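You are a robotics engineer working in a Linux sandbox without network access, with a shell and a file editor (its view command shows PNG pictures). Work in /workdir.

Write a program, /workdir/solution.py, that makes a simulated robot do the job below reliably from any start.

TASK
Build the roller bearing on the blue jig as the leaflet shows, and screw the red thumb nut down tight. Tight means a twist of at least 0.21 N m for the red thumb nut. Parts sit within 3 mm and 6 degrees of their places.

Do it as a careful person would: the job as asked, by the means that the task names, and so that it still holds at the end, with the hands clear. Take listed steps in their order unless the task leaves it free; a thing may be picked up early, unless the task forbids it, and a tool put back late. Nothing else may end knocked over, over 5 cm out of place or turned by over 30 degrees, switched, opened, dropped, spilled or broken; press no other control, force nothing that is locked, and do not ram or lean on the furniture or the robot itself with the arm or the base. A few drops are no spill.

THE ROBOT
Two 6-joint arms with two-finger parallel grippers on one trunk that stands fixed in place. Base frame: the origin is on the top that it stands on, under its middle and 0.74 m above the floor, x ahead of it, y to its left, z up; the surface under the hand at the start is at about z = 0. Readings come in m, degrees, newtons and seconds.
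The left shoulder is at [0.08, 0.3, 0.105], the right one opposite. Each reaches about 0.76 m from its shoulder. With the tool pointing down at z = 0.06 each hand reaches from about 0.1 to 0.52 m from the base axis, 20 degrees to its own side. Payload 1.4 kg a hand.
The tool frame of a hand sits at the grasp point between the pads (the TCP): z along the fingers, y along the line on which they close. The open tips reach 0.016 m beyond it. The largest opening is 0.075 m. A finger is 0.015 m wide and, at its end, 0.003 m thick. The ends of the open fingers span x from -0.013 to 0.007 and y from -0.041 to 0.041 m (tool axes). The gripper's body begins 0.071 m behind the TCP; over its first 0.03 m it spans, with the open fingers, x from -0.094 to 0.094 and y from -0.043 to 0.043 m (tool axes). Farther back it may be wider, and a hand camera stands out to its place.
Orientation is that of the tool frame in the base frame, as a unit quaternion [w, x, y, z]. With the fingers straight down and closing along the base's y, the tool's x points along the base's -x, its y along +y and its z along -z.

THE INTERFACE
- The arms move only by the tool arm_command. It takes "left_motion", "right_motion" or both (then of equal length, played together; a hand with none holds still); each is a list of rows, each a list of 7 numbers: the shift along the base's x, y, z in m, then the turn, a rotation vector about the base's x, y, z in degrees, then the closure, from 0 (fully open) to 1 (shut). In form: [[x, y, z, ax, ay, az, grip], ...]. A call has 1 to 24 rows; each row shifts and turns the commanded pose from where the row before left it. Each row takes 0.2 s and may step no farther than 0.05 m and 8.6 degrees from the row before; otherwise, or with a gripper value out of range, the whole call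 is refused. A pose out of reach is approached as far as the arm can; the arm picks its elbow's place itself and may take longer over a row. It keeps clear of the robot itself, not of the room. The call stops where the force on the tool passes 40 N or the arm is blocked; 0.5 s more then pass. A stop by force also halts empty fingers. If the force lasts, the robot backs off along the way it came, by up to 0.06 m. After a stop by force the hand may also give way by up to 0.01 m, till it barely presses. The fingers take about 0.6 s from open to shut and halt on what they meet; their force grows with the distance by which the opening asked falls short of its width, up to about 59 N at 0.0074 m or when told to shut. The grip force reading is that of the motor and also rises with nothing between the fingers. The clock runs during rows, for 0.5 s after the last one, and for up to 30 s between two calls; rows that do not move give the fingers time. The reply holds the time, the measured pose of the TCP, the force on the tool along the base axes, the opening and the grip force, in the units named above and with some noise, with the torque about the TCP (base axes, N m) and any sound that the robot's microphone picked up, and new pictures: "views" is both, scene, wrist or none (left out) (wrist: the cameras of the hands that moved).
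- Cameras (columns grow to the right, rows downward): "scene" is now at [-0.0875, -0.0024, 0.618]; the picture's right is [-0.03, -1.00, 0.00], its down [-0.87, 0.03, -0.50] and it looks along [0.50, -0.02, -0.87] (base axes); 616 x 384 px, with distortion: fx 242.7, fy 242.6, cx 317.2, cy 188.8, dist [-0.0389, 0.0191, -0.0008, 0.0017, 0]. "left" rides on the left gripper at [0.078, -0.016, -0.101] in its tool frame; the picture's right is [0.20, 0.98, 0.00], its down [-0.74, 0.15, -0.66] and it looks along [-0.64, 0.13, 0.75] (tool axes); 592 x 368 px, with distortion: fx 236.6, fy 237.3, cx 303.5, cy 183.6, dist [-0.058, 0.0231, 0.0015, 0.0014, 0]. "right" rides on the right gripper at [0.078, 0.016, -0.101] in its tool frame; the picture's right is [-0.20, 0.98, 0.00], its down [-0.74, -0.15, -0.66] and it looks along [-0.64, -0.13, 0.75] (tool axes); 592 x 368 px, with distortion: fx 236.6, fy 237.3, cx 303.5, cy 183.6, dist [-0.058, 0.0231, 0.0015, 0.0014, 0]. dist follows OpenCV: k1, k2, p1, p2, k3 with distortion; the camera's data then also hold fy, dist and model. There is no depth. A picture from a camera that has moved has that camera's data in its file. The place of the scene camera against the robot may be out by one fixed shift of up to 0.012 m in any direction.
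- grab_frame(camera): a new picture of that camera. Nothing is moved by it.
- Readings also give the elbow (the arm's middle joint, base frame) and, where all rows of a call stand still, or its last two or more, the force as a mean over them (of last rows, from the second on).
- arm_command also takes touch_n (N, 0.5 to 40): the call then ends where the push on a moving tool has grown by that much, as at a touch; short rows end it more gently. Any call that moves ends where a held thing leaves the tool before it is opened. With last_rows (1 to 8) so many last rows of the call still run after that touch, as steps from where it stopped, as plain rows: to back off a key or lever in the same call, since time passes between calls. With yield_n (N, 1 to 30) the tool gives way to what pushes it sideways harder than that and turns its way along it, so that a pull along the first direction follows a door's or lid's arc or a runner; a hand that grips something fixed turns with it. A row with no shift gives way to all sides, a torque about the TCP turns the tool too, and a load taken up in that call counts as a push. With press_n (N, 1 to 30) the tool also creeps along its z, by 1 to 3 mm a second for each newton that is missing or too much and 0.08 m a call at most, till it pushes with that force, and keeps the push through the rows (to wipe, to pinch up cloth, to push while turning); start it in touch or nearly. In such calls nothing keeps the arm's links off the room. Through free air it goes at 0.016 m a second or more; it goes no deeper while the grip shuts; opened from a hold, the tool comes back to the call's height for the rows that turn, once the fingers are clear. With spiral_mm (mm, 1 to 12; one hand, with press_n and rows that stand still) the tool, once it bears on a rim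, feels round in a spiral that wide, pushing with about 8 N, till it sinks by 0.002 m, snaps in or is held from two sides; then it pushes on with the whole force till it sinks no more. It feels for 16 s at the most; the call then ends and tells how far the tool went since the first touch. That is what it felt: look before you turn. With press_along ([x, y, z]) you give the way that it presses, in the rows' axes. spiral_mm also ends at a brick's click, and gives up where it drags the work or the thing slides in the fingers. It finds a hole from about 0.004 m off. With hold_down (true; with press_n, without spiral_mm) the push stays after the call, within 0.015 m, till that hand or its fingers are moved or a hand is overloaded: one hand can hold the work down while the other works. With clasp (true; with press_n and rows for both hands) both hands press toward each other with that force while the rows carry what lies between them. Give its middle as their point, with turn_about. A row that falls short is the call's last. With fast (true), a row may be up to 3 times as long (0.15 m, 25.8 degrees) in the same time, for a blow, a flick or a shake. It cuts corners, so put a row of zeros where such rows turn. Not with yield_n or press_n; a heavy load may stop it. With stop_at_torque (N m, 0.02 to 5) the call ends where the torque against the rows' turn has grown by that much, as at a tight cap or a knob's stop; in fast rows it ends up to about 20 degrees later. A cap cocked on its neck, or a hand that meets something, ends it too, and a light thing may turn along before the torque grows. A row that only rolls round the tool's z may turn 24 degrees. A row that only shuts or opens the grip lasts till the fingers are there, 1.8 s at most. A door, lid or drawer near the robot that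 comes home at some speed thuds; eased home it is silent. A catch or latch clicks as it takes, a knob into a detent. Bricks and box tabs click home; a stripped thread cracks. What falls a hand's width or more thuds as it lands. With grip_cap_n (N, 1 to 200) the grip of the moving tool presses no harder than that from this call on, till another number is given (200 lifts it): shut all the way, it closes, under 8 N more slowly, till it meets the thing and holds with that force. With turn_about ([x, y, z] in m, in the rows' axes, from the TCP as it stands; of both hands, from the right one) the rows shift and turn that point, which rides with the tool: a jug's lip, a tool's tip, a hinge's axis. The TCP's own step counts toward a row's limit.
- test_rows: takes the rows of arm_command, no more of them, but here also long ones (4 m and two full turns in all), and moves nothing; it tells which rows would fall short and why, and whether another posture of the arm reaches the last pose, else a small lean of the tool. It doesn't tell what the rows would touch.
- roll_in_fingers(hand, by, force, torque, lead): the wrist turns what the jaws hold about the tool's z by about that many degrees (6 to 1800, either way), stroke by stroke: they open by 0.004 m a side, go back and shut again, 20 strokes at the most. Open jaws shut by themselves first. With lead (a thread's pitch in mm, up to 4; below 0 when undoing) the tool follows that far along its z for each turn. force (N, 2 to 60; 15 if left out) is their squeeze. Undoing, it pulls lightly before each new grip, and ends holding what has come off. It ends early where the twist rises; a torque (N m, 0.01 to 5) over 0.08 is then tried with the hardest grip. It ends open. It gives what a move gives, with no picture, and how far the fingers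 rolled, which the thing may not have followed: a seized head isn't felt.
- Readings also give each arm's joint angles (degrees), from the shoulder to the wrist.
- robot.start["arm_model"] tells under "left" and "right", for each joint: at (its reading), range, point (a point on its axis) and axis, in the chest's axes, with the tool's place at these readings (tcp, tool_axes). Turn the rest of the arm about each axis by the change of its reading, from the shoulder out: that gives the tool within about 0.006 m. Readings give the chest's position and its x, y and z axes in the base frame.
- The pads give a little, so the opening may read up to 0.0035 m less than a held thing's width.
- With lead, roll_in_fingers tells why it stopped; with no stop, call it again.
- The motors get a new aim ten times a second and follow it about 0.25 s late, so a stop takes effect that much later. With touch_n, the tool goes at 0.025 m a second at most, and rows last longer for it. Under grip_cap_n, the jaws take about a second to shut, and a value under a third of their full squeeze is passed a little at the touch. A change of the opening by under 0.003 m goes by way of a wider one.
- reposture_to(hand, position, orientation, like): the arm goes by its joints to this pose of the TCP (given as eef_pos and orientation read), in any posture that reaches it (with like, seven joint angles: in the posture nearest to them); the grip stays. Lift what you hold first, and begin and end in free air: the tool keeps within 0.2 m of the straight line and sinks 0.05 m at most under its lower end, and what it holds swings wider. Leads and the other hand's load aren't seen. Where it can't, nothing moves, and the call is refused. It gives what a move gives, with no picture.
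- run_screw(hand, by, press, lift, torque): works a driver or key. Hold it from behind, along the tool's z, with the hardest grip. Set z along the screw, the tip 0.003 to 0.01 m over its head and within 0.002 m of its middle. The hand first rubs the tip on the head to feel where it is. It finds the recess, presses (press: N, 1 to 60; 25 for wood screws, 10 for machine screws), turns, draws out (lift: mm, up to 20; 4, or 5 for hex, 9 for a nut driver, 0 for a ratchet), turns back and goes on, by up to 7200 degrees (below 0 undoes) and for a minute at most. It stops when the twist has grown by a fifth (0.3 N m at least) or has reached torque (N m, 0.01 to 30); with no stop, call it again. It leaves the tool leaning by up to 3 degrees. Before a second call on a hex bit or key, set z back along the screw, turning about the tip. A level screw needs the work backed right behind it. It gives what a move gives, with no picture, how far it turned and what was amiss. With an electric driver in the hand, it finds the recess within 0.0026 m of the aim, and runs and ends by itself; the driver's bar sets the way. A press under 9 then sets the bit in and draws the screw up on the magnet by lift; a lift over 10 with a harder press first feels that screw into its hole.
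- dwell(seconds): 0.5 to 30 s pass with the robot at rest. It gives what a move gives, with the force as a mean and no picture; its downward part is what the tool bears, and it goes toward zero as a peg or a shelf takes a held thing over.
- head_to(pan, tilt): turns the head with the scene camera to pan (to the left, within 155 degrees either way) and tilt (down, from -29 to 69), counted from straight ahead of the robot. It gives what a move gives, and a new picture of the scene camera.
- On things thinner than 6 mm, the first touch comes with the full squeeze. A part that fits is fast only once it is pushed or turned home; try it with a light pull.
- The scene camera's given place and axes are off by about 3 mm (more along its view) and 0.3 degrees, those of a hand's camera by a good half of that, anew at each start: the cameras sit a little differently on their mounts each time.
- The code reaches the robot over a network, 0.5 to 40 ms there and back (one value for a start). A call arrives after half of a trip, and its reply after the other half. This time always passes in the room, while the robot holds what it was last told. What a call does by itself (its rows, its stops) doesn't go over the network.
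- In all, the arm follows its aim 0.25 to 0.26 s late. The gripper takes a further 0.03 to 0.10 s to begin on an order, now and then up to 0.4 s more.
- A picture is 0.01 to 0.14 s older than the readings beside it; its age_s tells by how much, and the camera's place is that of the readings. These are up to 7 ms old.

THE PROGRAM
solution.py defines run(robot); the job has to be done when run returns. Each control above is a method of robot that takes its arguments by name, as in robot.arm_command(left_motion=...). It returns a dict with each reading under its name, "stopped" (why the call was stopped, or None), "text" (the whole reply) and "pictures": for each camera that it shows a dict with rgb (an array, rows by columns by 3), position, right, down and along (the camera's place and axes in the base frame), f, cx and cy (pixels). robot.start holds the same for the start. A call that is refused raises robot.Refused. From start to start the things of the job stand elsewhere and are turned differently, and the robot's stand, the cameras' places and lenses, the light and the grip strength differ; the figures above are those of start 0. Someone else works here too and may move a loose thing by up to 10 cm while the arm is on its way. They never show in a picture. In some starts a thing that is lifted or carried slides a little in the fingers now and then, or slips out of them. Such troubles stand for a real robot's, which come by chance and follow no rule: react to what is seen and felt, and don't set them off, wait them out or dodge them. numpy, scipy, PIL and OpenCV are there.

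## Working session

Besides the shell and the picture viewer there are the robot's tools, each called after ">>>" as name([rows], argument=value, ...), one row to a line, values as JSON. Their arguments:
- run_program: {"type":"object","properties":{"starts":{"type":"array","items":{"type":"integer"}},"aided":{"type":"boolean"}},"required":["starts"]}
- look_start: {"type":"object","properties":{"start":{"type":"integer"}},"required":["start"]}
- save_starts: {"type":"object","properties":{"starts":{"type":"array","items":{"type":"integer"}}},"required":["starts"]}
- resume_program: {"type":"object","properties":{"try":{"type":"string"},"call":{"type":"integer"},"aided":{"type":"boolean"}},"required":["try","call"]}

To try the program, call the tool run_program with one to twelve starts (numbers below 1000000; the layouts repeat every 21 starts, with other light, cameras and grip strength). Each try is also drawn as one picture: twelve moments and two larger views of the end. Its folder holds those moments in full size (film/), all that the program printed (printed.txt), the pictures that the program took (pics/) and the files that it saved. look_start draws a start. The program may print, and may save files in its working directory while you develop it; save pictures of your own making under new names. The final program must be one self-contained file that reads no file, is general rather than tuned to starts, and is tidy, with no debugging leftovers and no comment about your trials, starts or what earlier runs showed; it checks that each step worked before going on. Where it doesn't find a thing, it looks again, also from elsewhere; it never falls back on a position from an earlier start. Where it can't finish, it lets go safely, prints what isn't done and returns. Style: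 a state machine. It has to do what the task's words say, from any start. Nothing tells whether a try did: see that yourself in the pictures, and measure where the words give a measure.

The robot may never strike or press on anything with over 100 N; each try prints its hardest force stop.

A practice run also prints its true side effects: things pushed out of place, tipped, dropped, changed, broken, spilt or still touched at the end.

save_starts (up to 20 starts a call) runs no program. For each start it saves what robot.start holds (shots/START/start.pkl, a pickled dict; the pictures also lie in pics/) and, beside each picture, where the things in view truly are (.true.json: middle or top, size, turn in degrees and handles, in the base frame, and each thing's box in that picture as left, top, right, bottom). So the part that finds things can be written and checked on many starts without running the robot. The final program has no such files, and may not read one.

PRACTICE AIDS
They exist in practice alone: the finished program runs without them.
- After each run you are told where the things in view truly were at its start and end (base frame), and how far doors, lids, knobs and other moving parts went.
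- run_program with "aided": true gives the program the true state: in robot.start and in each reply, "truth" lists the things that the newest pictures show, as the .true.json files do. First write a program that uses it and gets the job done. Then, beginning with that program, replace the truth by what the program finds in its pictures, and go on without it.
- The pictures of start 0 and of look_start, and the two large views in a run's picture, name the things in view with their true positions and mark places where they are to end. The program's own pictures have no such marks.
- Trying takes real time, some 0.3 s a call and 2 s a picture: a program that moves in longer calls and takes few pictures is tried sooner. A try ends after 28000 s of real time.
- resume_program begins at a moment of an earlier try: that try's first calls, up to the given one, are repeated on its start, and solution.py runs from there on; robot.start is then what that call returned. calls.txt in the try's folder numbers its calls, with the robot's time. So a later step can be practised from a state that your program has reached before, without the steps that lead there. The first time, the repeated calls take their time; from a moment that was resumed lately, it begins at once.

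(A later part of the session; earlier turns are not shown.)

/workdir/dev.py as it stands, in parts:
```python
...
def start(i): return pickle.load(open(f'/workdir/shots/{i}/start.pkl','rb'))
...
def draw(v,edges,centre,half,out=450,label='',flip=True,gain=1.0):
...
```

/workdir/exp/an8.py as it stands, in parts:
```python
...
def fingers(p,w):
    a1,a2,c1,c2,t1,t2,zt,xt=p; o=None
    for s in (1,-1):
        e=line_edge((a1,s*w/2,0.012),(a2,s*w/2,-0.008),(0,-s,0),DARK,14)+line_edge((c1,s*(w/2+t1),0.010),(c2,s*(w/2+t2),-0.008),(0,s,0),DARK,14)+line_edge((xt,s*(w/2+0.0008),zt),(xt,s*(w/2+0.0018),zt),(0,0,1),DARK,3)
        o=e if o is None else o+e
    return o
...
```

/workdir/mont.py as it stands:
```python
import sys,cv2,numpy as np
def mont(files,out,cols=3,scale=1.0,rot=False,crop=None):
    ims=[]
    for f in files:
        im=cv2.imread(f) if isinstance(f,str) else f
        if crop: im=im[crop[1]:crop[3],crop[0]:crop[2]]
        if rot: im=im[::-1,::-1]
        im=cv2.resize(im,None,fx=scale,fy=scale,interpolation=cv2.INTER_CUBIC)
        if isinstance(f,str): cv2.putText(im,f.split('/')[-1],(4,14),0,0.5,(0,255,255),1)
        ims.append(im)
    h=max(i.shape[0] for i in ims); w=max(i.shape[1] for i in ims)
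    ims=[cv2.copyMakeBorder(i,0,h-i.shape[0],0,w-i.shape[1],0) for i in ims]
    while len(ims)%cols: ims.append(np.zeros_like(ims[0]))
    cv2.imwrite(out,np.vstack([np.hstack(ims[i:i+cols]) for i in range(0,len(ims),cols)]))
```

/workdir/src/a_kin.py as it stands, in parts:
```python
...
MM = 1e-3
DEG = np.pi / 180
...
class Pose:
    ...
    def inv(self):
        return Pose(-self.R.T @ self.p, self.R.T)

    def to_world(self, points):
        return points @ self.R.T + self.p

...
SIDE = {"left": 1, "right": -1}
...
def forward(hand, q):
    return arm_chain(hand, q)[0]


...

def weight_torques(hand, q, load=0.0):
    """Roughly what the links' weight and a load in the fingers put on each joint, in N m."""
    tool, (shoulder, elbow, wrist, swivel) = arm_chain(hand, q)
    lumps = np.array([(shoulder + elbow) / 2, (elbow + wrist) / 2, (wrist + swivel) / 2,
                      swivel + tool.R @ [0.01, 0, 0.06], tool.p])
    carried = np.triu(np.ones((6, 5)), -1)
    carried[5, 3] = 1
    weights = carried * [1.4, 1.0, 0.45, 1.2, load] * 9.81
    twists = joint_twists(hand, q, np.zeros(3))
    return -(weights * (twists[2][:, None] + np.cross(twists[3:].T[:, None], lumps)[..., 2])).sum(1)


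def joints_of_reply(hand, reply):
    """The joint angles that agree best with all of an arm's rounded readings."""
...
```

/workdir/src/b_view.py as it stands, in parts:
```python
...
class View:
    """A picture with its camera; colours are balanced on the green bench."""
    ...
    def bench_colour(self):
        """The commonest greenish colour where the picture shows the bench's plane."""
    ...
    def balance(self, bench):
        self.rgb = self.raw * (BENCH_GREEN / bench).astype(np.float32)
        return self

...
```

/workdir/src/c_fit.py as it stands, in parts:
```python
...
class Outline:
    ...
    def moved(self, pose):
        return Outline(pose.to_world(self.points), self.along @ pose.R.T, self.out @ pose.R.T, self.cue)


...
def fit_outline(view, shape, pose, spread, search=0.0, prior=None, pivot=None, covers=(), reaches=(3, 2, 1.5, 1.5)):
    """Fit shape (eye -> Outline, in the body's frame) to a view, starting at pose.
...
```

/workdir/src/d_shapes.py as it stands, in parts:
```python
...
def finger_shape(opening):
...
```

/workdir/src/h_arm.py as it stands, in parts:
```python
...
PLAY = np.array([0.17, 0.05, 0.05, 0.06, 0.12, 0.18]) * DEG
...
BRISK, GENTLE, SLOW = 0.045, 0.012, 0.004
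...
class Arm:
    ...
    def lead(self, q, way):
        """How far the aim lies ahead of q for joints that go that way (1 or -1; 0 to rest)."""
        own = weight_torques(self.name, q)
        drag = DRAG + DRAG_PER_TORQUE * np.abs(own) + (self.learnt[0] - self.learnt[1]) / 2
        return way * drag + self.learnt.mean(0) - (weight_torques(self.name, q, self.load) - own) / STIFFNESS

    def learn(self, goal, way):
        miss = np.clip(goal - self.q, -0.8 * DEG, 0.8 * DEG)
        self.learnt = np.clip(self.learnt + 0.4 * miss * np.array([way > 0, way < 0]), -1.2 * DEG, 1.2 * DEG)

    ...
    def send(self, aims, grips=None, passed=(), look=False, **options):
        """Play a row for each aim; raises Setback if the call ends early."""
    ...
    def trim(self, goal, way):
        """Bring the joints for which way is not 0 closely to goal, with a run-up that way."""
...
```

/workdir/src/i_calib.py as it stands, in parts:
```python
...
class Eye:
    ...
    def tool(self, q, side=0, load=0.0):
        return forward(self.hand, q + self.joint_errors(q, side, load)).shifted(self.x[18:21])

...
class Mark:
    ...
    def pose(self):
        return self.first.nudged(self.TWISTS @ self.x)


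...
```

```bash
cd /workdir && cat src/f_body.py src/g_space.py src/h_arm.py
```

```text
# --------------------------------------------------------------------------
# The robot's own body
# --------------------------------------------------------------------------

TRUNK_FOOT, TRUNK_RADIUS = 0.062, 0.03
TRUNK_AXIS = np.array([(0.0, 0.0, 0.04), (-0.11, 0.0, 0.45)])
CAMERA_BLOCK = block((0.05, 0.1), (-0.035, 0.035), (-0.135, -0.085))
SPHERE = unit(np.array([(a, b, c) for a in (-1, 0, 1) for b in (-1, 0, 1) for c in (-1, 0, 1) if a or b or c], float))


def arm_capsules(hand, q):
    """The links from the bench to the hand as (end, end, radius)."""
    tool, (shoulder, elbow, wrist, swivel) = arm_chain(hand, q)
    base = arm_base(hand)
    bulge = rot_z(q[0]) @ rot_y(q[1] + q[2]) @ (UP * FOREARM[2])
    return [(base * [1, 1, 0.2], base, 0.05), (shoulder, elbow, 0.043), (elbow, elbow + bulge, 0.056),
            (elbow + bulge, wrist, 0.04), (wrist, swivel, 0.046), (swivel, swivel + tool.R[:, 2] * 0.06, 0.04)]


def hide_hand(view, tool, opening, margin=2):
    for corners in finger_blocks(opening) + [HAND_BODY]:
        view.hide(tool.to_world(corners), margin)


def hide_arm(view, hand, q, opening):
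    for a, b, radius in arm_capsules(hand, q):
        view.hide(np.vstack([a + SPHERE * radius, b + SPHERE * radius]), 1)
    tool = forward(hand, q)
    hide_hand(view, tool, opening, 4)
    view.hide(tool.to_world(np.vstack([CAMERA_BLOCK, HAND_BODY[HAND_BODY[:, 2] < -0.1]])))


def hide_stand(view):
    """The trunk, and the plates on which the arms stand."""
    view.hide(SPHERE * [TRUNK_FOOT, TRUNK_FOOT, 0.02] + UP * 0.02)
    view.hide(np.vstack([SPHERE * TRUNK_RADIUS + end for end in TRUNK_AXIS]))
    for hand in SIDE:
        view.hide(block((-0.04, 0.04), (-0.103, 0.103), (0, 0.005)) + arm_base(hand) * [1, 1, 0], 1)


# --------------------------------------------------------------------------
# Free space and ways through it
# --------------------------------------------------------------------------

CLUTTER_TOP = 0.04


def hand_points(opening):
    """Points all over the hand, in the tool's frame."""
    z = np.array([16.5, 11, 6, 0, -6, -12, -20, -30, -41, -52, -62]) * MM
    x0, x1, thick = (np.interp(-z, -FINGER_SECTIONS[:, 0], FINGER_SECTIONS[:, k]) for k in (1, 2, 3))
    fingers = [np.c_[x0 + (x1 - x0) * along, s * (opening / 2 + thick * across), z]
               for along in (0, 0.33, 0.67, 1) for across in (0, 1) for s in (1, -1)]
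    body = block(np.linspace(-0.094, 0.012, 5), np.linspace(-0.066, 0.066, 5), (-0.066, -0.12))
    camera = block((0.04, 0.07, 0.096), (-0.04, 0, 0.04), (-0.08, -0.135))
    return np.vstack(fingers + [body, camera])


def capsule_gap(points, a, b, radius):
    t = np.clip(((points - a) * (b - a)).sum(-1) / ((b - a) ** 2).sum(-1), 0, 1)
    return np.linalg.norm(points - a - t[..., None] * (b - a), axis=-1) - radius


class Space:
    """What an arm must not touch; each obstacle gives the points' distances from it."""

    def __init__(self, floor=0.0):
        self.obstacles = [lambda p: p[..., 2] - floor]
        self.add_capsule(*TRUNK_AXIS, TRUNK_RADIUS)
        self.add_column(np.zeros(3), TRUNK_FOOT, 0.05)

    def add_capsule(self, a, b, radius):
        self.obstacles.append(lambda p: capsule_gap(p, a, b, radius))

    def add_column(self, place, radius, top):
        self.obstacles.append(lambda p: np.maximum(np.hypot(p[..., 0] - place[0], p[..., 1] - place[1]) - radius,
                                                   p[..., 2] - top))

    def add_slab(self, pose, half, top):
        self.obstacles.append(lambda p: np.maximum((np.abs(pose.to_local(p)[..., :2]) - half).max(-1), p[..., 2] - top))

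    def add_leaflet(self, pose, margin):
        top = LEAFLET_SLANT * np.cos(LEAFLET_LEAN)
        normals = np.array([(-np.cos(LEAFLET_LEAN), 0, np.sin(LEAFLET_LEAN)), (1, 0, 0), (0, 1, 0), (0, -1, 0), (0, 0, 1)])
        sides = np.array([0, LEAFLET_DEPTH, LEAFLET_HALF, LEAFLET_HALF, top]) + margin
        self.obstacles.append(lambda p: (pose.to_local(p) @ normals.T - sides).max(-1))

    def add_arm(self, hand, q):
        tool = forward(hand, q)
        for capsule in arm_capsules(hand, q):
            self.add_capsule(*capsule)
        self.add_capsule(*tool.to_world(np.array([(-0.05, 0, -0.1), (0.05, 0, -0.1)])), 0.075)
        self.add_capsule(*tool.to_world(np.array([(-0.01, 0, -0.06), (0.0, 0, -0.01)])), 0.05)

    def gap(self, points):
        return np.min([obstacle(points) for obstacle in self.obstacles], axis=0)

    def room(self, hand, postures, points):
        """The least gap between the obstacles and an arm with these points on its tool."""
        tools, links = zip(*((forward(hand, q), arm_capsules(hand, q)) for q in postures))
        cloud = np.array([tool.to_world(points) for tool in tools])
        a, b, radius = (np.array([[capsule[k] for capsule in arm] for arm in links]) for k in range(3))
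        beads = a[:, 2:, None] + (b - a)[:, 2:, None] * np.linspace(0, 1, 4)[:, None]
        own = [capsule_gap(cloud, a[:, k, None], b[:, k, None], radius[0, k]).min() for k in (0, 1)]
        return min(self.gap(cloud).min(), (self.gap(beads) - radius[:, 2:, None]).min(), *own)


def between(a, b, step):
    """Postures from a (left out) to b, no joint turning by more than step at a time."""
    count = max(1, int(np.ceil(np.abs((b - a) / step).max())))
    return [a + (b - a) * k / count for k in range(1, count + 1)]


JOINT_COST = np.array([1.0, 1.0, 0.8, 0.5, 0.5, 0.25])


def find_way(space, hand, start, goal, points, margin=0.012):
    """Postures that lead from start to goal by straight joint moves; None if there are none."""
    margin = min(margin, space.room(hand, [start, goal], points) - 2 * MM)

    def free(a, b):
        postures = between(a, b, 3 * DEG / JOINT_COST)
        return all(space.room(hand, part, points) >= margin for part in (postures[::-4], postures))

    def length(way):
        return sum(np.linalg.norm((b - a) * JOINT_COST) for a, b in zip([start] + way, way))

    def drawn_in(swing, roll):
        for reach, height, pitch in ((0.3, 0.16, 10), (0.36, 0.2, 30), (0.24, 0.15, 0), (0.3, 0.25, 30), (0.4, 0.38, 70)):
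            q = inverse(hand, Pose(arm_base(hand) * [1, 1, 0] + heading(swing) * reach + UP * height,
                                   tool_axes(swing, pitch * DEG)))
            if joint_room(q) > 0:
                yield np.r_[q[:5], roll]

    if free(start, goal):
        return [goal]
    middle = (start + goal) / 2
    ways = [[middle - np.array([0, 1, 0, 0, 0, 0]) * lift * DEG, goal] for lift in (5, 10, 20)]
    ways += [[via, goal] for q in (start, middle, goal) for via in drawn_in(q[0], q[5])]
    ways += [[a, b, goal] for a, b in zip(drawn_in(start[0], start[5]), drawn_in(goal[0], goal[5]))]
    ways += [[a, b, goal] for a, b in zip(drawn_in(start[0], 0.0), drawn_in(goal[0], 0.0))]
    return next((way for way in sorted(ways, key=length) if all(map(free, [start] + way, way))), None)


# --------------------------------------------------------------------------
# Moving an arm
# --------------------------------------------------------------------------

FULL_OPENING = 0.075
PLAY = np.array([0.17, 0.05, 0.05, 0.06, 0.12, 0.18]) * DEG
DRAG = np.array([0.33, 0.1, 0.85, 0.75, 0.75, 0.65]) * DEG
DRAG_PER_TORQUE = np.array([0, 0.12, 0, 0, 0, 0]) * DEG
STIFFNESS = np.array([80, 80, 80, 10, 10, 10])
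BRISK, GENTLE, SLOW = 0.045, 0.012, 0.004


class Setback(Exception):
    """Something did not go as planned; the job takes stock and goes on."""


class Arm:
    """One arm in terms of its motors' angles.

    Friction holds each joint short of its aim, so the aim is set ahead by a
    lead that is learnt on the way.  side tells on which side of its play each
    joint rests, load is the mass in the fingers.
    """

    def __init__(self, robot, name):
        self.robot, self.name = robot, name
        self.reply = robot.start
        self.q = joints_of_reply(name, self.reply)
        self.aim, self.side, self.load, self.grip = None, np.zeros(6), 0.0, 0.0
        self.learnt = np.zeros((2, 6))

    @property
    def opening(self):
        return self.reply[self.name + "_gripper_width"]

    @property
    def state(self):
        return self.q, self.side, self.load

    def note(self, reply, passed=()):
        """Take in a reply, after a move through the postures passed."""
        self.reply = reply
        for q in list(passed) + [joints_of_reply(self.name, reply)]:
            self.side = np.clip(self.side + (q - self.q) / PLAY, -1, 1)
            self.q = q

    def lead(self, q, way):
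        """How far the aim lies ahead of q for joints that go that way (1 or -1; 0 to rest)."""
        own = weight_torques(self.name, q)
        drag = DRAG + DRAG_PER_TORQUE * np.abs(own) + (self.learnt[0] - self.learnt[1]) / 2
        return way * drag + self.learnt.mean(0) - (weight_torques(self.name, q, self.load) - own) / STIFFNESS

    def learn(self, goal, way):
        miss = np.clip(goal - self.q, -0.8 * DEG, 0.8 * DEG)
        self.learnt = np.clip(self.learnt + 0.4 * miss * np.array([way > 0, way < 0]), -1.2 * DEG, 1.2 * DEG)

    def fix_aim(self):
        """Make the aim known again, after a call that ended at a place of its own choice."""
        self.aim = self.q + self.lead(self.q, 0)
        tool = forward(self.name, self.aim)
        x, y, z, w = Rotation.from_matrix(tool.R).as_quat()
        self.note(self.robot.reposture_to(hand=self.name, position=tool.p.tolist(), orientation=[w, x, y, z],
                                          like=reading_of_joints(self.name, self.aim)))

    def send(self, aims, grips=None, passed=(), look=False, **options):
        """Play a row for each aim; raises Setback if the call ends early."""
        poses = [forward(self.name, q) for q in [self.aim] + aims]
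        grips = grips or [self.grip] * len(aims)
        rows = [[*(a.twist_to(b) / np.repeat([1, DEG], 3)).tolist(), float(grip)]
                for a, b, grip in zip(poses, poses[1:], grips)]
        self.aim, self.grip = aims[-1], grips[-1]
        for first in range(0, len(rows), 24):
            if look and first + 24 >= len(rows):
                options["views"] = "wrist"
            reply = self.robot.arm_command(**{self.name + "_motion": rows[first:first + 24]}, **options)
            stop = reply["stopped"] or next((key for key in reply if "out of reach" in key), None)
            if stop:
                self.aim = None
                self.note(reply)
                raise Setback(f"the {self.name} arm stopped: {stop}")
        self.note(reply, passed)

    def rows_to(self, a, b, pace=BRISK):
        """Aims from a (left out) to b, each within the limits of a row."""
        count = 1
        while True:
            aims = [a + (b - a) * k / count for k in range(count + 1)]
            poses = [forward(self.name, q) for q in aims]
            steps = np.linalg.norm(np.reshape([p.twist_to(n) for p, n in zip(poses, poses[1:])], (-1, 2, 3)), axis=2)
            excess = (steps / [pace, 8.4 * DEG]).max()
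            if excess <= 1:
                return aims[1:]
            count = max(count + 1, int(count * excess))

    def follow(self, legs, opening=None, settle=1, look=False, learn=True):
        """Go by straight joint moves through legs, a list of (posture, pace).

        After settle rows of rest the aim is drawn back, which stops all creep.
        """
        if self.aim is None:
            self.fix_aim()
        aims, q, way, run = [self.aim], self.q, np.zeros(6), np.zeros(6)
        for goal, pace in legs:
            way = np.where(np.abs(goal - q) > 0.08 * DEG, np.sign(goal - q), way)
            run = np.where(run * (goal - q) > 0, run, 0) + goal - q
            start = q + self.lead(q, way)
            if pace < BRISK and np.abs(start - aims[-1]).max() > 0.5 * DEG:
                aims += self.rows_to(aims[-1], start)
            aims += self.rows_to(aims[-1], goal + self.lead(goal, way), pace)
            q = goal
        if settle:
            aims += aims[-1:] * settle + [q + self.lead(q, 0.3 * way)]
        grips = None if opening is None else [1 - opening / FULL_OPENING] * (len(aims) - 1)
        self.send(aims[1:], grips, [goal for goal, _ in legs[:-1]], look)
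        if settle and learn:
            self.learn(q, way * (np.abs(run) > 0.5 * DEG))

    def trim(self, goal, way):
        """Bring the joints for which way is not 0 closely to goal, with a run-up that way."""
        def aim(direction, ahead):
            return np.where(way, goal + way * ahead * DEG + self.lead(goal, direction * way), self.aim)
        back = np.where(way * (goal - self.q) > 0.7 * DEG, self.q, np.where(way, goal - way * 0.7 * DEG, self.q))
        aims = [aim(-1, -0.7)] * 2 * bool((back != self.q).any()) + [aim(1, -0.2), aim(1, 0), aim(1, 0), aim(1, 0), aim(0.3, 0)]
        self.send(aims, passed=[back])
        self.learn(goal, way)

    def set_opening(self, opening, look=False):
        self.send([self.aim], [1 - opening / FULL_OPENING], look=look)
```

```bash
cd /workdir && cat src/i_calib.py src/j_parts.py dev.py
```

```text
# --------------------------------------------------------------------------
# Where the hands and cameras truly are
# --------------------------------------------------------------------------


class Eye:
    """The errors of an arm and its camera, as numbers that Calibration fits.

    They are: each joint's zero, its play and its sag under torque, the shift of
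    the arm's foot, and the shift and turn of the camera on the hand.
    """

    DOUBT = np.r_[np.array([1.5, 1.5, 1.5, 2, 2, 2.5]) * DEG, np.array([0.05, 0.05, 0.05, 0.05, 0.05, 0.05]) * DEG,
                  np.array([0, 0.1, 0.2, 0.5, 0.5, 0.5]) * DEG, [1.5 * MM] * 3, [0.3 * MM] * 3, [0.25 * DEG] * 3]
    SCATTER = np.array([0.05, 0.05, 0.05, 0.05, 0.05, 0.05]) * DEG

    def __init__(self, hand, mount):
        self.hand, self.first_mount = hand, mount
        self.x = np.zeros(len(self.DOUBT))

    @property
    def mount(self):
        return Pose(self.x[21:24], rot_vec(self.x[24:])) @ self.first_mount

    def joint_errors(self, q, side, load):
        return self.x[:6] - (PLAY + self.x[6:12]) * side + self.x[12:18] * weight_torques(self.hand, q, load)

    def tool(self, q, side=0, load=0.0):
        return forward(self.hand, q + self.joint_errors(q, side, load)).shifted(self.x[18:21])

    def posture(self, tool, side=0, load=0.0):
        """The motors' angles that put the tool truly at a pose; None if it is too far."""
        q = inverse(self.hand, tool.shifted(-self.x[18:21]))
        return None if q is None else q - self.joint_errors(q, side, load)

    def camera(self, state):
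        return self.tool(*state) @ self.mount

    def slopes(self, state, point):
        """The twists about a point, riding with the camera, of the errors and of the scatter."""
        q, side, load = state
        tool = self.tool(*state)
        joints = joint_twists(self.hand, q + self.joint_errors(*state), point)
        lever = point - tool.p
        return (np.hstack([joints, -joints * side, joints * weight_torques(self.hand, q, load), np.eye(6, 3),
                           np.vstack([tool.R, np.zeros((3, 3))]), np.vstack([np.cross(tool.R.T, lever).T, tool.R])]),
                joints * self.SCATTER)


class HeadEye:
    """The shift and turn of the head camera from where it is said to be."""

    DOUBT = np.array([7 * MM] * 3 + [0.3 * DEG] * 3)

    def __init__(self):
        self.x = np.zeros(6)

    def camera(self, told):
        return told.nudged(self.x)

    def slopes(self, told, point):
        twists = np.eye(6)
        twists[:3, 3:] = np.cross(np.eye(3), point - told.p).T
        return twists, twists * np.repeat([1 * MM, 0.1 * DEG], 3)


class Mark:
    """A plate on the bench that the cameras are checked against."""

    DOUBT = np.array([0.05, 0.05, 0.2])
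    TWISTS = np.eye(6)[:, [0, 1, 5]]

    def __init__(self, pose, shape):
        self.first, self.shape, self.x = pose, shape, np.zeros(3)

    @property
    def pose(self):
        return self.first.nudged(self.TWISTS @ self.x)


class Calibration:
    """Fits the eyes' errors and the marks' places to all sightings of the marks."""

    def __init__(self, unknowns):
        ends = np.cumsum([len(item.x) for item in unknowns])
        self.spans = [(item, slice(end - len(item.x), end)) for item, end in zip(unknowns, ends)]
        self.scale = np.concatenate([item.DOUBT for item in unknowns]) + 1e-9
        self.sightings, self.terms = [], []

    def term(self, eye, state, mark, seen, doubt):
        """What a sighting adds to the normal equations, around the present values."""
        camera, span = eye.camera(state), dict(self.spans)
        miss = (camera @ seen).twist_to(mark.pose)
        slope = np.zeros((6, len(self.scale)))
        slope[:, span[eye]], scatter = eye.slopes(state, camera.to_world(seen.p))
        slope[:, span[mark]] = -Mark.TWISTS
        turn = np.kron(np.eye(2), camera.R)
        weight = np.linalg.inv(turn @ doubt @ turn.T + scatter @ scatter.T)
        settled = len(self.terms) == len(self.sightings) or sum(s[0] is eye for s in self.sightings) > 8
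        weight /= np.sqrt(1 + settled * miss @ weight @ miss / 25)
        wanted = miss + slope @ np.concatenate([item.x for item, _ in self.spans])
        slope *= self.scale
        return np.c_[slope.T @ weight @ slope, slope.T @ weight @ wanted]

    def add(self, eye, state, mark, view, fit):
        turn = np.kron(np.eye(2), view.pose.R)
        doubt = np.linalg.inv(turn.T @ fit.information @ turn + np.eye(6))
        self.sightings.append((eye, state, mark, view.pose.inv() @ fit.pose, doubt))
        self.terms.append(self.term(*self.sightings[-1]))
        self.solve()

    def solve(self):
        total = np.sum(self.terms, axis=0)
        x = np.linalg.solve(total[:, :-1] + np.eye(len(total)), total[:, -1]) * self.scale
        for item, span in self.spans:
            item.x = x[span]

    def refine(self, rounds=2):
        for _ in range(rounds if self.sightings else 0):
            self.terms = [self.term(*sighting) for sighting in self.sightings]
            self.solve()


# --------------------------------------------------------------------------
# The loose parts
# --------------------------------------------------------------------------


@dataclass(eq=False)
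class Kind:
    """A kind of part.  Lengths are given in mm."""

    name: str
    shape: object   # its outline, see fit_outline
    cue: object     # its colour against the bench
    mass: float
    size: tuple     # radius and height
    face: tuple     # bore, radius and height of the flat ring by which it is spotted
    beside: tuple   # radii between which the bench shows around that ring
    pinch: tuple    # where the pads hold it: ahead of its axis, beside it, above its foot
    widths: tuple   # the opening on the way to it, the least and the most when it is held
    levels: tuple   # its foot above the jig's plate: where it enters, is let go, and is seated
    turn: float = 0.0   # after what turn it looks the same; 0 if it is round

    def __post_init__(self):
        for name in ("size", "face", "beside", "pinch", "widths", "levels"):
            setattr(self, name, np.array(getattr(self, name)) * MM)
        self.radius, self.height = self.size
        self.entry, self.release, self.seat = self.levels + PLATE_TOP


INNER = Kind("inner ring", inner_ring_shape, STEEL, 0.29, (32.5, 31), (23, 28.5, 31), (35, 42),
             (0, 0, 17), (75, 53, 60), (44.5, 0, 0))
CAGE = Kind("cage", cage_shape, BRASS, 0.15, (41.5, 27), (32, 43, 12), (54, 62),
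            (27.4, 0, 15), (75, 57, 67), (5, 0, 0), POCKET_STEP)
ROLLER = Kind("roller", roller_shape, STEEL, 0.035, (7.5, 25), (0, 6, 25), (11, 17),
              (0, 0, 21), (32, 10, 16), (27, 17, 5))
OUTER = Kind("outer ring", outer_ring_shape, STEEL, 0.47, (50, 36), (45, 49.5, 36), (53, 59),
             (0, 47.2, 27), (26, 1.5, 8), (30, 10, 0))
ANGLE = Kind("angle ring", angle_ring_shape, STEEL, 0.14, (32.5, 14), (23, 30, 12), (36, 43),
             (0, 0, 11.5), (75, 50, 66), (44.5, 31, 31))
DISC = Kind("clamp disc", disc_shape, BLACK, 0.17, (27, 10), (6, 23, 8), (32, 38),
            (0, 0, 7.5), (72, 48, 55), (69, 45, 45))
NUT = Kind("thumb nut", nut_shape, RED, 0.03, (16, 16), (5, 14, 12), (24, 30),
           (0, 0, 9), (50, 26, 34), (69, 69, 55))
KINDS = (OUTER, CAGE, INNER, ANGLE, DISC, NUT, ROLLER)


class Part:
    """A part as it was last seen; pose is that of the middle of its foot."""

    def __init__(self, kind, pose, merit=1.0):
        self.kind, self.pose, self.merit = kind, pose, merit


def spot(view, kind, middle, half, most):
    """The places in a view, best first, where the colours suggest a kind of part."""
    plan = Plan(view, kind.face[2], middle, half)
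    level = plan.rgb @ kind.cue
    inside, beside = plan.ring(*kind.face[:2]), plan.ring(*kind.beside)
    shares = [plan.total(1, kernel) for kernel in (inside, beside)]
    step = plan.mean(level, inside, 0.01) - plan.mean(level, beside, 0.01)
    score = step * ramp(plan.mean(plan.bench(), beside, 0.01), 0.15, 0.45) * (np.minimum(*shares) > 0.4)
    return plan.peaks(score, 0.04, max(kind.radius / 2, 0.012), most)


def fit_part(view, kind, place, search=4 * MM):
    """The best fit of a part that stands on the bench near place."""
    pose = Pose(place)
    if kind.turn:
        shifts = grid_shifts(search + 2 * MM, 1.5 * MM)
        pose = max((Pose(place, rot_z(turn)) for turn in np.arange(0, kind.turn, 5 * DEG)),
                   key=lambda p: match_scores(view, kind.shape(p.to_local(view.pose.p)).moved(p), shifts).max())
    depth = 1.5 * MM if kind.radius > 0.02 else 0.1 * MM
    spread = np.array([8 * MM, 8 * MM, depth, 0.005, 0.005, 0.1 if kind.turn else 1e-4])
    return fit_outline(view, kind.shape, pose, spread, search, reaches=(2.5, 1.5, 1.5))


def find_parts(view, kinds, middle, half, taken):
    """The parts of these kinds that a view shows around middle; taken(place) rules a place out."""
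    found = []
    for kind in kinds:
        places = [place for place, _ in spot(view, kind, middle, half, 40) if not taken(place)]
        if kind is ROLLER:
            places = [p for p in places if all(flat_distance(p, big.pose.p) > big.kind.radius + 0.012 for big in found)]
        for place in places[:20 if kind is ROLLER else 3]:
            fit = fit_part(view, kind, place)
            if fit.support > (0.85 if kind is ROLLER else 0.72) and fit.count >= 14:
                found.append(Part(kind, upright(fit.pose), fit.support * min(1, fit.count / 24)))
    return distinct(found)


def distinct(parts):
    """Of parts that would stand in the same place, the one that was seen best."""
    kept = []
    for part in sorted(parts, key=lambda p: (p.kind is ROLLER, -p.merit)):
        if all(flat_distance(part.pose.p, other.pose.p) > part.kind.radius + other.kind.radius for other in kept):
            kept.append(part)
    return kept
from scipy.optimize import least_squares
import glob,pickle,json,sys,time
exec(''.join(open(f).read() for f in sorted(glob.glob('/workdir/src/*.py'))))
np.set_printoptions(precision=4,suppress=True,linewidth=200)
from mont import mont
def start(i): return pickle.load(open(f'/workdir/shots/{i}/start.pkl','rb'))
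def truth(i,cams=('scene','left','right')):
    out={}
    for c in cams:
        for t in json.load(open(f'/workdir/shots/{i}/pics/000_{c}.true.json'))['things']: out[(t['name'],tuple(t['centre']))]=t
    return list(out.values())
def bgr(v): return np.clip(v.rgb[...,::-1]*255,0,255).astype(np.uint8)
def tool_read(r,h):
    q=r[h+'_orientation']; return Pose(r[h+'_eef_pos'],Rotation.from_quat([*q[1:],q[0]]).as_matrix())
def draw(v,edges,centre,half,out=450,label='',flip=True,gain=1.0):
    uv=v.project(np.array(centre)[None])[0]; s=out/(2*half*v.focal[0]/v.pose.to_local(np.array(centre))[2]); f=-s if flip else s
    M=np.array([[f,0,out/2-f*uv[0]],[0,f,out/2-f*uv[1]]]); b=np.clip(bgr(v)*gain,0,255).astype(np.uint8); im=cv2.warpAffine(b,M,(out,out),flags=cv2.INTER_CUBIC)
    cols=[(0,0,255),(255,0,255),(0,255,255),(255,128,0)]
    for k,e in enumerate(edges):
        if e is None: continue
        pts=e.points if hasattr(e,'points') else e
        if len(pts)==0: continue
        for p in v.project(pts)@M[:,:2].T+M[:,2]: cv2.circle(im,tuple(int(t) for t in (p*8).round()),8,cols[k%4],-1,cv2.LINE_AA,3)
    cv2.putText(im,label,(4,16),0,0.5,(0,255,255),1); return im
```

View /workdir/start0/pics/000_scene.png

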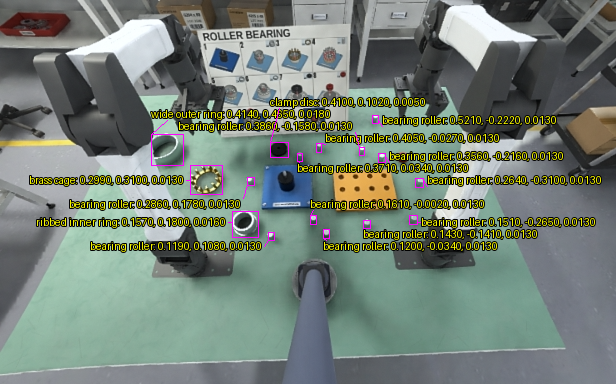

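```bash
cd /workdir && cat exp/e3.py exp/c1.py exp/t3.py; cat mont.py; ls v | head -80; python3 -c "
import json
print(json.dumps(json.load(open('shots/0/pics/000_scene.true.json')))[:2500])"; cat runs/007_start1/calls.txt | head -20
```

```text
import pickle,time
np.set_printoptions(precision=3,suppress=True,linewidth=200)
def run(robot):
    log=[]
    arms={h:Arm(robot,h) for h in SIDE}
    def scene(r):
        v=View(r['pictures']['scene']); v.balance(v.bench_colour()); hide_stand(v)
        for h in SIDE: hide_arm(v,h,joints_of_reply(h,r),0.075)
        return v
    v=scene(robot.start); jig=find_jig(v); tray=find_tray(v); lf=find_leaflet(v,jig)
    def space(h,m=0.0):
        s=Space(CLUTTER_TOP); s.add_leaflet(lf,0.02+m); s.add_column(jig.p,0.03,0.085); o=arms['left' if h=='right' else 'right']; s.add_arm(o.hand,o.q); return s
    P=hand_points(0.075)
    def go(h,q,**kw):
        a=arms[h]; way=find_way(space(h),h,a.q,q,P)
        if way is None: print('no way'); return False
        st=a.follow(way,**kw)
        if st: print('STOP',st)
        return True
    def park(h):
        s=SIDE[h]*100*DEG; return inverse(h,Pose(arm_base(h)*[1,1,0]+heading(s)*0.28+UP*0.15,tool_axes(s,10*DEG)))
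    for h in SIDE: go(h,park(h))
    for pan in (0,45,-45):
        r=robot.head_to(pan=pan,tilt=62); log.append(('scene',None,None,None,r))
    v=scene(log[0][-1]); jig=find_jig(v); lf=find_leaflet(v,jig); print(jig.p,lf.to_local(jig.p))
    rng=np.random.default_rng(1)
    for h in SIDE:
        a=arms[h]; n=0; sp=space(h)
        for k in range(3000):
            tg=(jig.p,tray.p,(jig.p+tray.p)/2)[n%3]; b=tg-arm_base(h); az=np.arctan2(b[1],b[0])
            R=tool_axes(az+rng.uniform(-100,100)*DEG)
            R=rot_vec(heading(az+np.pi/2)*-rng.uniform(-10,30)*DEG+heading(az)*rng.uniform(-15,15)*DEG)@R
            cam=np.array([0.078,-0.016*SIDE[h],-0.101]); al=np.array([-0.64,0.13*SIDE[h],0.75])
            p=tg+rng.normal(0,0.025,3)*[1,1,0]-R@(cam+al*rng.uniform(0.2,0.33))
            q=inverse(h,Pose(p,R))
            if joint_room(q)<4*DEG or sp.room(h,[q],P)<0.025: continue
            if not go(h,q,look=True,rest=1): continue
            log.append((h,a.q,a.aim,a.side,a.reply)); print(h,(q/DEG).round(0),((a.q-q)/DEG).round(2),((a.aim-a.q)/DEG).round(2),a.side); n+=1
            if n==14: break
        for f in (0,-0.7,0.7):
            a.send([a.q+f*DRAG*a.side]*2,look=True); log.append((h,a.q,a.aim,a.side,a.reply)); print('centre',f,(a.q/DEG).round(2))
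        go(h,park(h))
    pickle.dump(log,open('log.pkl','wb'))
import sys; sys.path.insert(0,'/workdir')
from dev import *
def scene(r):
    v=View(r['pictures']['scene']); v.balance(v.bench_colour()); hide_stand(v)
    for h in SIDE: hide_arm(v,h,joints_of_reply(h,r),0.075)
    return v
def process(log,r0):
    v=scene(log[0][-1]); marks=[Mark(find_jig(v),jig_shape),Mark(find_tray(v),tray_shape)]
    cal=Calibration(); eyes={h:Eye(h,forward(h,joints_of_reply(h,r0)).inv()@View(r0['pictures'][h]).told) for h in SIDE}; eyes['scene']=HeadEye()
    info=[]
    for h,q,aim,side,r in log:
        eye=eyes[h]
        if h=='scene': v=scene(r); state=v.told
        else:
            state=(q,side,0.0); v=View(r['pictures'][h],eye.camera(state)); b=v.bench_colour()
            if b is not None: v.balance(b)
            hide_hand(v,eye.tool(*state),0.075,4)
        for m in marks:
            if not v.shows(v.project(m.pose.p[None]),10)[0]: continue
            f=fit_outline(v,m.shape,m.pose,[0.02]*3+[0.06]*3,search=0.02,reaches=(8,5,3,2,1.5,1.5))
            if f.support>0.7 and f.count>50: cal.add(eye,state,m,v,f); info.append((h,q,aim,side,marks.index(m),f.support,f.count))
            else: print('bad',h,marks.index(m),round(f.support,2),f.count,end='; ')
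        cal.solve(2)
    cal.solve(5)
    return cal,eyes,marks,info
if __name__=='__main__':
  out={}
  for i in (1,2,4,8,9,13):
    log=pickle.load(open(f'runs/007_start{i}/log.pkl','rb')); cal,eyes,marks,info=process(log,start(i))
    print('\nstart',i,len(info),marks[0].pose.p,'head',eyes['scene'].x[:3]*1e3,eyes['scene'].x[3:]/DEG)
    for h in SIDE:
        x=eyes[h].x; M=np.array([m[0] for m,k in zip(cal.misses,info) if k[0]==h]); 
        print(h,len(M),'zero',(x[:6]/DEG).round(2),'play',((x[6:12]+PLAY)/DEG).round(2),'sag',(x[13:18]/DEG).round(2),(x[18:24]*1e3).round(1),(x[24:]/DEG).round(2))
        print('    rms',(M[:,:3].std(0)*1e3).round(2),(M[:,3:].std(0)/DEG).round(2),'chi',np.median([m[1] for m,k in zip(cal.misses,info) if k[0]==h]).round(1))
    out[i]=(cal,eyes,marks,info)
  pickle.dump(out,open('exp/C.pkl','wb'))
import sys; sys.path.insert(0,'/workdir')
from dev import *
NAMES={'bearing roller':ROLLER,'ribbed inner ring':INNER,'brass cage':CAGE,'wide outer ring':OUTER,'clamp disc':DISC,'thin angle ring':ANGLE,'red thumb nut':NUT}
def scene(r):
    v=View(r['pictures']['scene']); v.balance(v.bench_colour()); hide_stand(v)
    for h in SIDE: hide_arm(v,h,joints_of_reply(h,r),0.075)
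    return v
if __name__=='__main__':
  import collections; R=collections.defaultdict(list)
  for i in range(21):
    v=scene(start(i)); T=truth(i)
    for k in NAMES.values():
        for p,s in spot(v,k,(0.4,0),(0.5,0.7),18 if k is ROLLER else 3):
            f=fit_part(v,k,p)
            near=min(T,key=lambda t:flat_distance(t['centre'],f.pose.p)-t['size'][0]/2); d=flat_distance(near['centre'],f.pose.p)
            lab=NAMES[near['name']].name if d<0.03 else ('on part' if d<near['size'][0]/2+0.03 else 'other')
            R[k.name,lab].append((s,f.support,f.count,i))
  for key in sorted(R):
    a=np.array(R[key]); print(key,len(a),'score',np.percentile(a[:,0],[0,10,50,90,100]).round(2),'support',np.percentile(a[:,1],[0,10,50,90,100]).round(2))
import sys,cv2,numpy as np
def mont(files,out,cols=3,scale=1.0,rot=False,crop=None):
    ims=[]
    for f in files:
        im=cv2.imread(f) if isinstance(f,str) else f
        if crop: im=im[crop[1]:crop[3],crop[0]:crop[2]]
        if rot: im=im[::-1,::-1]
        im=cv2.resize(im,None,fx=scale,fy=scale,interpolation=cv2.INTER_CUBIC)
        if isinstance(f,str): cv2.putText(im,f.split('/')[-1],(4,14),0,0.5,(0,255,255),1)
        ims.append(im)
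    h=max(i.shape[0] for i in ims); w=max(i.shape[1] for i in ims)
    ims=[cv2.copyMakeBorder(i,0,h-i.shape[0],0,w-i.shape[1],0) for i in ims]
    while len(ims)%cols: ims.append(np.zeros_like(ims[0]))
    cv2.imwrite(out,np.vstack([np.hstack(ims[i:i+cols]) for i in range(0,len(ims),cols)]))
a.png
b.png
{"time_s": 0.0, "things": [{"name": "bearing roller", "centre": [0.371, 0.034, 0.013], "size": [0.015, 0.015, 0.025], "yaw": -11.0, "tilt": 0, "foot_top_z": [0.0, 0.025], "box": [297, 153, 302, 161]}, {"name": "bearing roller", "centre": [0.405, -0.027, 0.013], "size": [0.015, 0.015, 0.025], "yaw": 166.0, "tilt": 0, "foot_top_z": [0.0, 0.025], "box": [316, 143, 321, 152]}, {"name": "bearing roller", "centre": [0.161, -0.002, 0.013], "size": [0.015, 0.015, 0.025], "yaw": 150.0, "tilt": 0, "foot_top_z": [0.0, 0.025], "box": [310, 215, 316, 224]}, {"name": "bearing roller", "centre": [0.151, -0.265, 0.013], "size": [0.015, 0.015, 0.025], "yaw": 159.0, "tilt": 0, "foot_top_z": [0.0, 0.025], "box": [409, 215, 417, 224]}, {"name": "bearing roller", "centre": [0.386, -0.158, 0.013], "size": [0.015, 0.015, 0.025], "yaw": 7.0, "tilt": 0, "foot_top_z": [0.0, 0.025], "box": [359, 147, 364, 155]}, {"name": "bearing roller", "centre": [0.286, 0.178, 0.013], "size": [0.015, 0.015, 0.025], "yaw": -119.0, "tilt": 0, "foot_top_z": [0.0, 0.025], "box": [247, 177, 254, 185]}, {"name": "bearing roller", "centre": [0.143, -0.141, 0.013], "size": [0.015, 0.015, 0.025], "yaw": 156.0, "tilt": 0, "foot_top_z": [0.0, 0.025], "box": [363, 220, 370, 228]}, {"name": "bearing roller", "centre": [0.356, -0.216, 0.013], "size": [0.015, 0.015, 0.025], "yaw": -36.0, "tilt": 0, "foot_top_z": [0.0, 0.025], "box": [378, 153, 385, 162]}, {"name": "bearing roller", "centre": [0.521, -0.222, 0.013], "size": [0.015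, 0.015, 0.025], "yaw": 149.0, "tilt": 0, "foot_top_z": [0.0, 0.025], "box": [372, 115, 378, 123]}, {"name": "bearing roller", "centre": [0.12, -0.034, 0.013], "size": [0.015, 0.015, 0.025], "yaw": 118.0, "tilt": 0, "foot_top_z": [0.0, 0.025], "box": [323, 229, 329, 238]}, {"name": "bearing roller", "centre": [0.264, -0.31, 0.013], "size": [0.015, 0.015, 0.025], "yaw": -114.0, "tilt": 0, "foot_top_z": [0.0, 0.025], "box": [415, 178, 423, 187]}, {"name": "bearing roller", "centre": [0.119, 0.108, 0.013], "size": [0.015, 0.015, 0.025], "yaw": -142.0, "tilt": 0, "foot_top_z": [0.0, 0.025], "box": [268, 232, 274, 240]}, {"name": "ribbed inner ring", "centre": [0.157, 0.18, 0.016], "size": [0.065, 0.065, 0.031], "yaw": 170.0, "tilt": 0, "foot_top_z": [0.0, 0.031], "box": [232, 211, 258, 237]}, {"name": "brass cage", "centre": [0.299, 0.31, 0.013], "size": [0.083, 0.083, 0.027], "yaw": 5.0, "tilt": 0, "foot_top_z": [0.0, 0.027], "box": [190, 165, 222, 194]}, {"name": "wide outer ring", "centr
1 6.0 s reposture_to
2 9.5 s arm_command
3 10.2 s reposture_to
4 13.8 s arm_command
5 15.0 s head_to
6 16.6 s head_to
7 18.6 s head_to
8 28.2 s arm_command
9 30.8 s arm_command
10 34.2 s arm_command
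11 37.8 s arm_command
12 41.3 s arm_command
13 42.7 s arm_command
14 45.3 s arm_command
15 49.7 s arm_command
16 52.3 s arm_command
17 56.5 s arm_command
18 59.6 s arm_command
19 61.2 s arm_command
20 63.9 s arm_command
```

```bash
cd /workdir && python3 - <<'EOF'
import re
def sub(f,a,b,n=1):
    s=open(f).read(); assert a in s,(f,a); open(f,'w').write(s.replace(a,b) if n==0 else s.replace(a,b,n))
sub('src/a_kin.py','''def weight_torques(hand, q, load=0.0):
    """Roughly what the links' weight and a load in the fingers put on each joint, in N m."""''','''NO_LOAD = (0.0, np.zeros(3))


def weight_torques(hand, q, load=NO_LOAD):
    """Roughly what the links and a load (mass, place in the hand) put on each joint, in N m."""''')
sub('src/a_kin.py','swivel + tool.R @ [0.01, 0, 0.06], tool.p])','swivel + tool.R @ [0.01, 0, 0.06], tool.to_world(load[1])])')
sub('src/a_kin.py','[1.4, 1.0, 0.45, 1.2, load]','[1.4, 1.0, 0.45, 1.2, load[0]]')
sub('src/i_calib.py','load=0.0','load=NO_LOAD',0)
sub('src/h_arm.py','None, np.zeros(6), 0.0, 0.0','None, np.zeros(6), NO_LOAD, 0.0')
sub('src/h_arm.py','''joint rests, load is the mass in the fingers.''','''joint rests; goals are postures of the links, which lag by that play.''')
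sub('src/h_arm.py','''    @property
    def state(self):''','''    @property
    def links(self):
        return self.q - PLAY * self.side

    @property
    def state(self):''')
sub('src/h_arm.py','''        aims, q, way, run = [self.aim], self.q, np.zeros(6), np.zeros(6)
        for goal, pace in legs:
            way = np.where(np.abs(goal - q) > 0.08 * DEG, np.sign(goal - q), way)
            run =''','''        aims, passed, way, run = [self.aim], [self.q], np.zeros(6), np.zeros(6)
        for links, pace in legs:
            q = passed[-1]
            step = links - q + PLAY * np.where(way, way, self.side)
            way = np.where(np.abs(step) > 0.08 * DEG, np.sign(step), way)
            goal = np.where(np.abs(step) > 0.08 * DEG, links + PLAY * way, q)
            run =''')
sub('src/h_arm.py','''            q = goal
        if settle:
            aims += aims[-1:] * settle + [q + self.lead(q, 0.3 * way)]''','''            passed.append(goal)
        if settle:
            aims += aims[-1:] * settle + [goal + self.lead(goal, 0.3 * way)]''')
sub('src/h_arm.py','''[goal for goal, _ in legs[:-1]], look)
        if settle and learn:
            self.learn(q, way''','''passed[1:-1], look)
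        if settle and learn:
            self.learn(goal, way''')
sub('src/h_arm.py','''    def trim(self, goal, way):
        """Bring the joints for which way is not 0 closely to goal, with a run-up that way."""
        def aim(direction, ahead):
            return np.where(way, goal + way * ahead * DEG + self.lead(goal, direction * way), self.aim)
        back = np.where(way * (goal - self.q) > 0.7 * DEG, self.q, np.where(way, goal - way * 0.7 * DEG, self.q))
        aims = [aim(-1, -0.7)] * 2 * bool((back != self.q).any()) + [aim(1, -0.2), aim(1, 0), aim(1, 0), aim(1, 0), aim(0.3, 0)]
        self.send(aims, passed=[back])
        self.learn(goal, way)
''','''    def trim(self, links, way):
        """Bring the joints for which way is not 0 closely to links, with a run-up that way."""
        goal = np.where(way, links + PLAY * way, self.q)

        def aim(direction, short):
            return np.where(way, goal - way * short + self.lead(goal, direction * way), self.aim)

        self.send([aim(-1, RUN_UP)] * 2 + [aim(1, RUN_UP / 3)] + [aim(1, 0)] * 3 + [aim(0.3, 0)],
                  passed=[goal - way * RUN_UP], look=True)
        self.learn(goal, way)
''')
sub('src/h_arm.py','BRISK, GENTLE, SLOW','RUN_UP = 0.6 * DEG\nBRISK, GENTLE, SLOW')
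sub('src/j_parts.py','# where the pads hold it: ahead of its axis, beside it, above its foot','# where the fingertips hold it: ahead of its axis, beside it, above its foot')
for a,b in (('(0, 0, 17)','(0, 0, 11.5)'),('(27.4, 0, 15)','(27.4, 0, 9)'),('(0, 0, 21)','(0, 0, 15.5)'),('(0, 47.2, 27)','(0, 47.2, 20)'),('(0, 0, 11.5), (75, 50','(0, 0, 6.8), (75, 50'),('(0, 0, 7.5)','(0, 0, 2.2)'),('(0, 0, 9), (50','(0, 0, 3.5), (50')):
    sub('src/j_parts.py',a,b)
sub('src/j_parts.py','(30, 10, 0)','(30, 12, 0)')
sub('src/j_parts.py','(27, 17, 5)','(28, 17.5, 5)')
EOF
cat exp/d2.py | head -50; grep -n "finger_shape" -r exp/*.py | head; cat exp/an7.py | head -30
```

```text
import sys; sys.path.insert(0,'/workdir'); sys.path.insert(0,'/workdir/exp')
from dev import *
import dev
from d1 import Q,log,view
def dims(kind,shape,get,put,fixed,z0=0.0,yaws=(0,)):
    V=[view(i) for i in Q[kind][1]]; P=[]
    for v in V:
        best=None
        for y in yaws:
            f=fit_outline(v,shape,Pose([*Q[kind][0],z0],rot_z(y)),[0.01]*3+[0.04,0.04,0.1 if len(yaws)>1 else 1e-4],search=0.015,reaches=(6,4,3,2,1.5))
            if best is None or f.count>best.count: best=f
        P.append(best.pose)
    for it in range(4):
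        M=[]
        for v,p in zip(V,P):
            eye=p.to_local(v.pose.p); e=shape(eye); px,n=in_picture(v,e.moved(p)); off,st=edge_steps(v,px,n,e.cue,2); ok=(st>0.05)&v.shows(px); M.append((eye,e,px+n*off[:,None],n,ok))
        x0=get(); k=len(x0)
        # sensitivities by nearest-point matching
        S=[]
        for (eye,e,q,n,ok) in M:
            cols=[]
            for j in range(k):
                x=x0.copy(); x[j]+=1e-6; put(x); e2=shape(eye); put(x0)
                cols.append((e2.points-e.points)/1e-6 if len(e2)==len(e) else 0*e.points)
            S.append(np.array(cols))
        def res(x):
            o=[]
            for v,p,(eye,e,q,n,ok),s,t in zip(V,P,M,S,x[k:].reshape(-1,6)):
                pp=p.nudged(t); o+=[((v.project(pp.to_world(e.points+np.tensordot(x[:k],s,1)))-q)*n).sum(1)[ok],[(pp.p[2]-z0)/0.004,t[5]*10],pp.R[:2,2]/0.03]
            return np.concatenate(o+[x[:k]*np.where(fixed,1e6,100)])
        s=least_squares(res,np.zeros(k+6*len(V)),loss='soft_l1',f_scale=0.3,x_scale=1e-3); put(x0+s.x[:k]); P=[p.nudged(t) for p,t in zip(P,s.x[k:].reshape(-1,6))]
    print(kind,(get()*1e3).round(2),'med',np.median(abs(s.fun)).round(2),[(round(p.p[2]*1e3,1),round(p.tilt/DEG,1),round(m[4].mean(),2)) for p,m in zip(P,M)])
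    return [draw(v,[shape(p.to_local(v.pose.p)).moved(p)],p.p+[0,0,0.01],{'cage':0.055,'outer':0.065,'nut':0.025,'roller':0.025}.get(kind,0.042),label=kind) for v,p in zip(V,P)]
def arr(name):
    return (lambda: getattr(dev,name).copy()),(lambda x: setattr(dev,name,x.copy()))
def cget(): return np.array([*np.array(dev.CAGE_BASE)[[0,1,3]],dev.CAGE_TOP,dev.POCKET_RADIUS,dev.PITCH_RADIUS])
def cput(x): dev.CAGE_BASE=(x[0],x[1],0.0,x[2]); dev.CAGE_TOP,dev.POCKET_RADIUS,dev.PITCH_RADIUS=x[3:]
L=[]
L+=dims('cage',cage_shape,cget,cput,[0,1,0,0,0,0],yaws=np.arange(0,30,5)*DEG)[1:4:2]
L+=dims('outer',outer_ring_shape,*arr('OUTER_FACE'),[0,1,1])[:1]
L+=dims('inner',inner_ring_shape,*arr('INNER_FACE'),[0,0,1])[:1]
L+=dims('angle',angle_ring_shape,*arr('ANGLE_FACE'),[0,0,0])[:1]
L+=dims('disc',disc_shape,*arr('DISC_FACE'),[1,0])[:1]
L+=dims('nut',nut_shape,*arr('NUT_FACE'),[0,1,1])[:2]
mont(L,'v/a.png',4)
import sys; sys.path.insert(0,'/workdir'); sys.path.insert(0,'/workdir/exp')
from an6 import *
def toolview(i):
    h,c,r=log[i-1]; v=View(r['pictures'][h]); q=r[h+'_orientation']; T=Pose(r[h+'_eef_pos'],Rotation.from_quat([*q[1:],q[0]]).as_matrix()); v.pose=T.inv()@v.pose; return v,r[h+'_gripper_width']
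L=[]
def plane(v,f,a,b):
    A,B=np.meshgrid(np.linspace(*a,480),np.linspace(*b,720)); im=np.clip(v.sample(v.project(f(A,B)),True)[...,::-1]*400,0,255).astype(np.uint8).copy()
    for x in np.arange(-0.1,0.1,0.01):
        u=int((x-a[0])/(a[1]-a[0])*479); w=int((x-b[0])/(b[1]-b[0])*719); c=(0,0,255) if abs(x)<1e-6 else (0,200,200)
        im[::4,u:u+1]=c if 0<=u<480 else im[::4,u:u+1]; im[w:w+1,::4]=c if 0<=w<720 else im[w:w+1,::4]
    return im
for i,s in((51,1),(51,-1),(63,-1)):
    v,w=toolview(i); print(w); L.append(plane(v,lambda A,B:np.stack([A,0*A+s*w/2,B],-1),(-0.05,0.02),(-0.08,0.025)))
v,w=toolview(57); print(w); L.append(plane(v,lambda A,B:np.stack([0*A+0.007,A,B],-1),(-0.035,0.035),(-0.08,0.025)))
mont(L,'v/a.png',4)
```

```bash
cd /workdir && cat > exp/t4.py <<'EOF'
import sys; sys.path.insert(0,'/workdir')
from dev import *
ims=[]
for i in list(range(12)):
    r=start(i)
    for h in SIDE:
        v=View(r['pictures'][h]); b=v.bench_colour()
        if b is not None: v.balance(b)
        tool=forward(h,joints_of_reply(h,r)); sh=finger_shape(r[h+'_gripper_width'])
        f=fit_outline(v,lambda e:sh,tool,[1.7*MM]*3+[0.17*DEG]*3,pivot=v.pose.p,reaches=(6,4,2.5,1.5,1.5))
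        d=tool.inv()@f.pose; C=np.linalg.inv(f.information+np.diag(1/np.array([1.7*MM]*3+[0.17*DEG]*3)**2))
        print(i,h,b is None,round(f.support,2),f.count,(d.p*1e3).round(2),(np.sqrt(np.diag(C))[:3]*1e3).round(2))
        if i<3: ims.append(draw(v,[sh.moved(f.pose)],tool.p,0.07,400))
mont(ims,'v/a.png',3)
EOF
python3 exp/t4.py
```

```text
0 left False 0.97 60 [-1.25 -1.72  1.51] [0.29 0.37 0.32]
0 right False 1.0 62 [ 0.03  0.6  -0.43] [0.29 0.37 0.31]
1 left False 1.0 62 [-1.03 -1.74 -0.17] [0.29 0.37 0.31]
1 right False 1.0 62 [ 1.11 -1.22 -2.21] [0.29 0.37 0.31]
2 left False 1.0 62 [-4.18  0.94  0.23] [0.29 0.37 0.32]
2 right False 1.0 62 [-1.07  1.57 -0.92] [0.29 0.37 0.31]
3 left False 1.0 62 [ 0.01 -2.63 -1.56] [0.28 0.38 0.31]
3 right False 1.0 62 [ 1.62 -0.85 -1.61] [0.29 0.38 0.32]
4 left False 1.0 62 [1.27 0.07 0.64] [0.28 0.37 0.32]
4 right False 1.0 62 [ 1.71 -0.64 -3.47] [0.28 0.37 0.31]
5 left False 1.0 62 [ 1.99  1.96 -2.31] [0.29 0.37 0.31]
5 right False 1.0 62 [-0.5   0.05  0.46] [0.29 0.37 0.31]
6 left False 0.95 59 [-0.54 -0.56  1.66] [0.29 0.38 0.31]
6 right False 1.0 62 [-0.28 -1.34  0.85] [0.29 0.37 0.31]
7 left False 1.0 62 [-1.22  0.33  2.04] [0.29 0.37 0.32]
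7 right False 1.0 62 [ 0.03 -1.11  1.86] [0.29 0.37 0.32]
8 left False 1.0 62 [-1.83 -1.48  1.92] [0.29 0.37 0.32]
8 right False 0.89 55 [ 0.22  0.2  -1.37] [0.29 0.37 0.32]
9 left False 0.73 45 [-0.8  -2.02 -1.14] [0.3  0.42 0.35]
9 right False 1.0 62 [ 1.67  0.2  -1.53] [0.29 0.38 0.31]
10 left False 1.0 62 [-0.15 -0.85 -0.05] [0.29 0.38 0.32]
10 right False 1.0 62 [ 1.32  1.63 -1.44] [0.29 0.38 0.31]
11 left False 0.9 56 [ 0.98 -0.41  0.64] [0.29 0.38 0.33]
11 right False 1.0 62 [0.21 0.61 0.44] [0.29 0.37 0.31]
```

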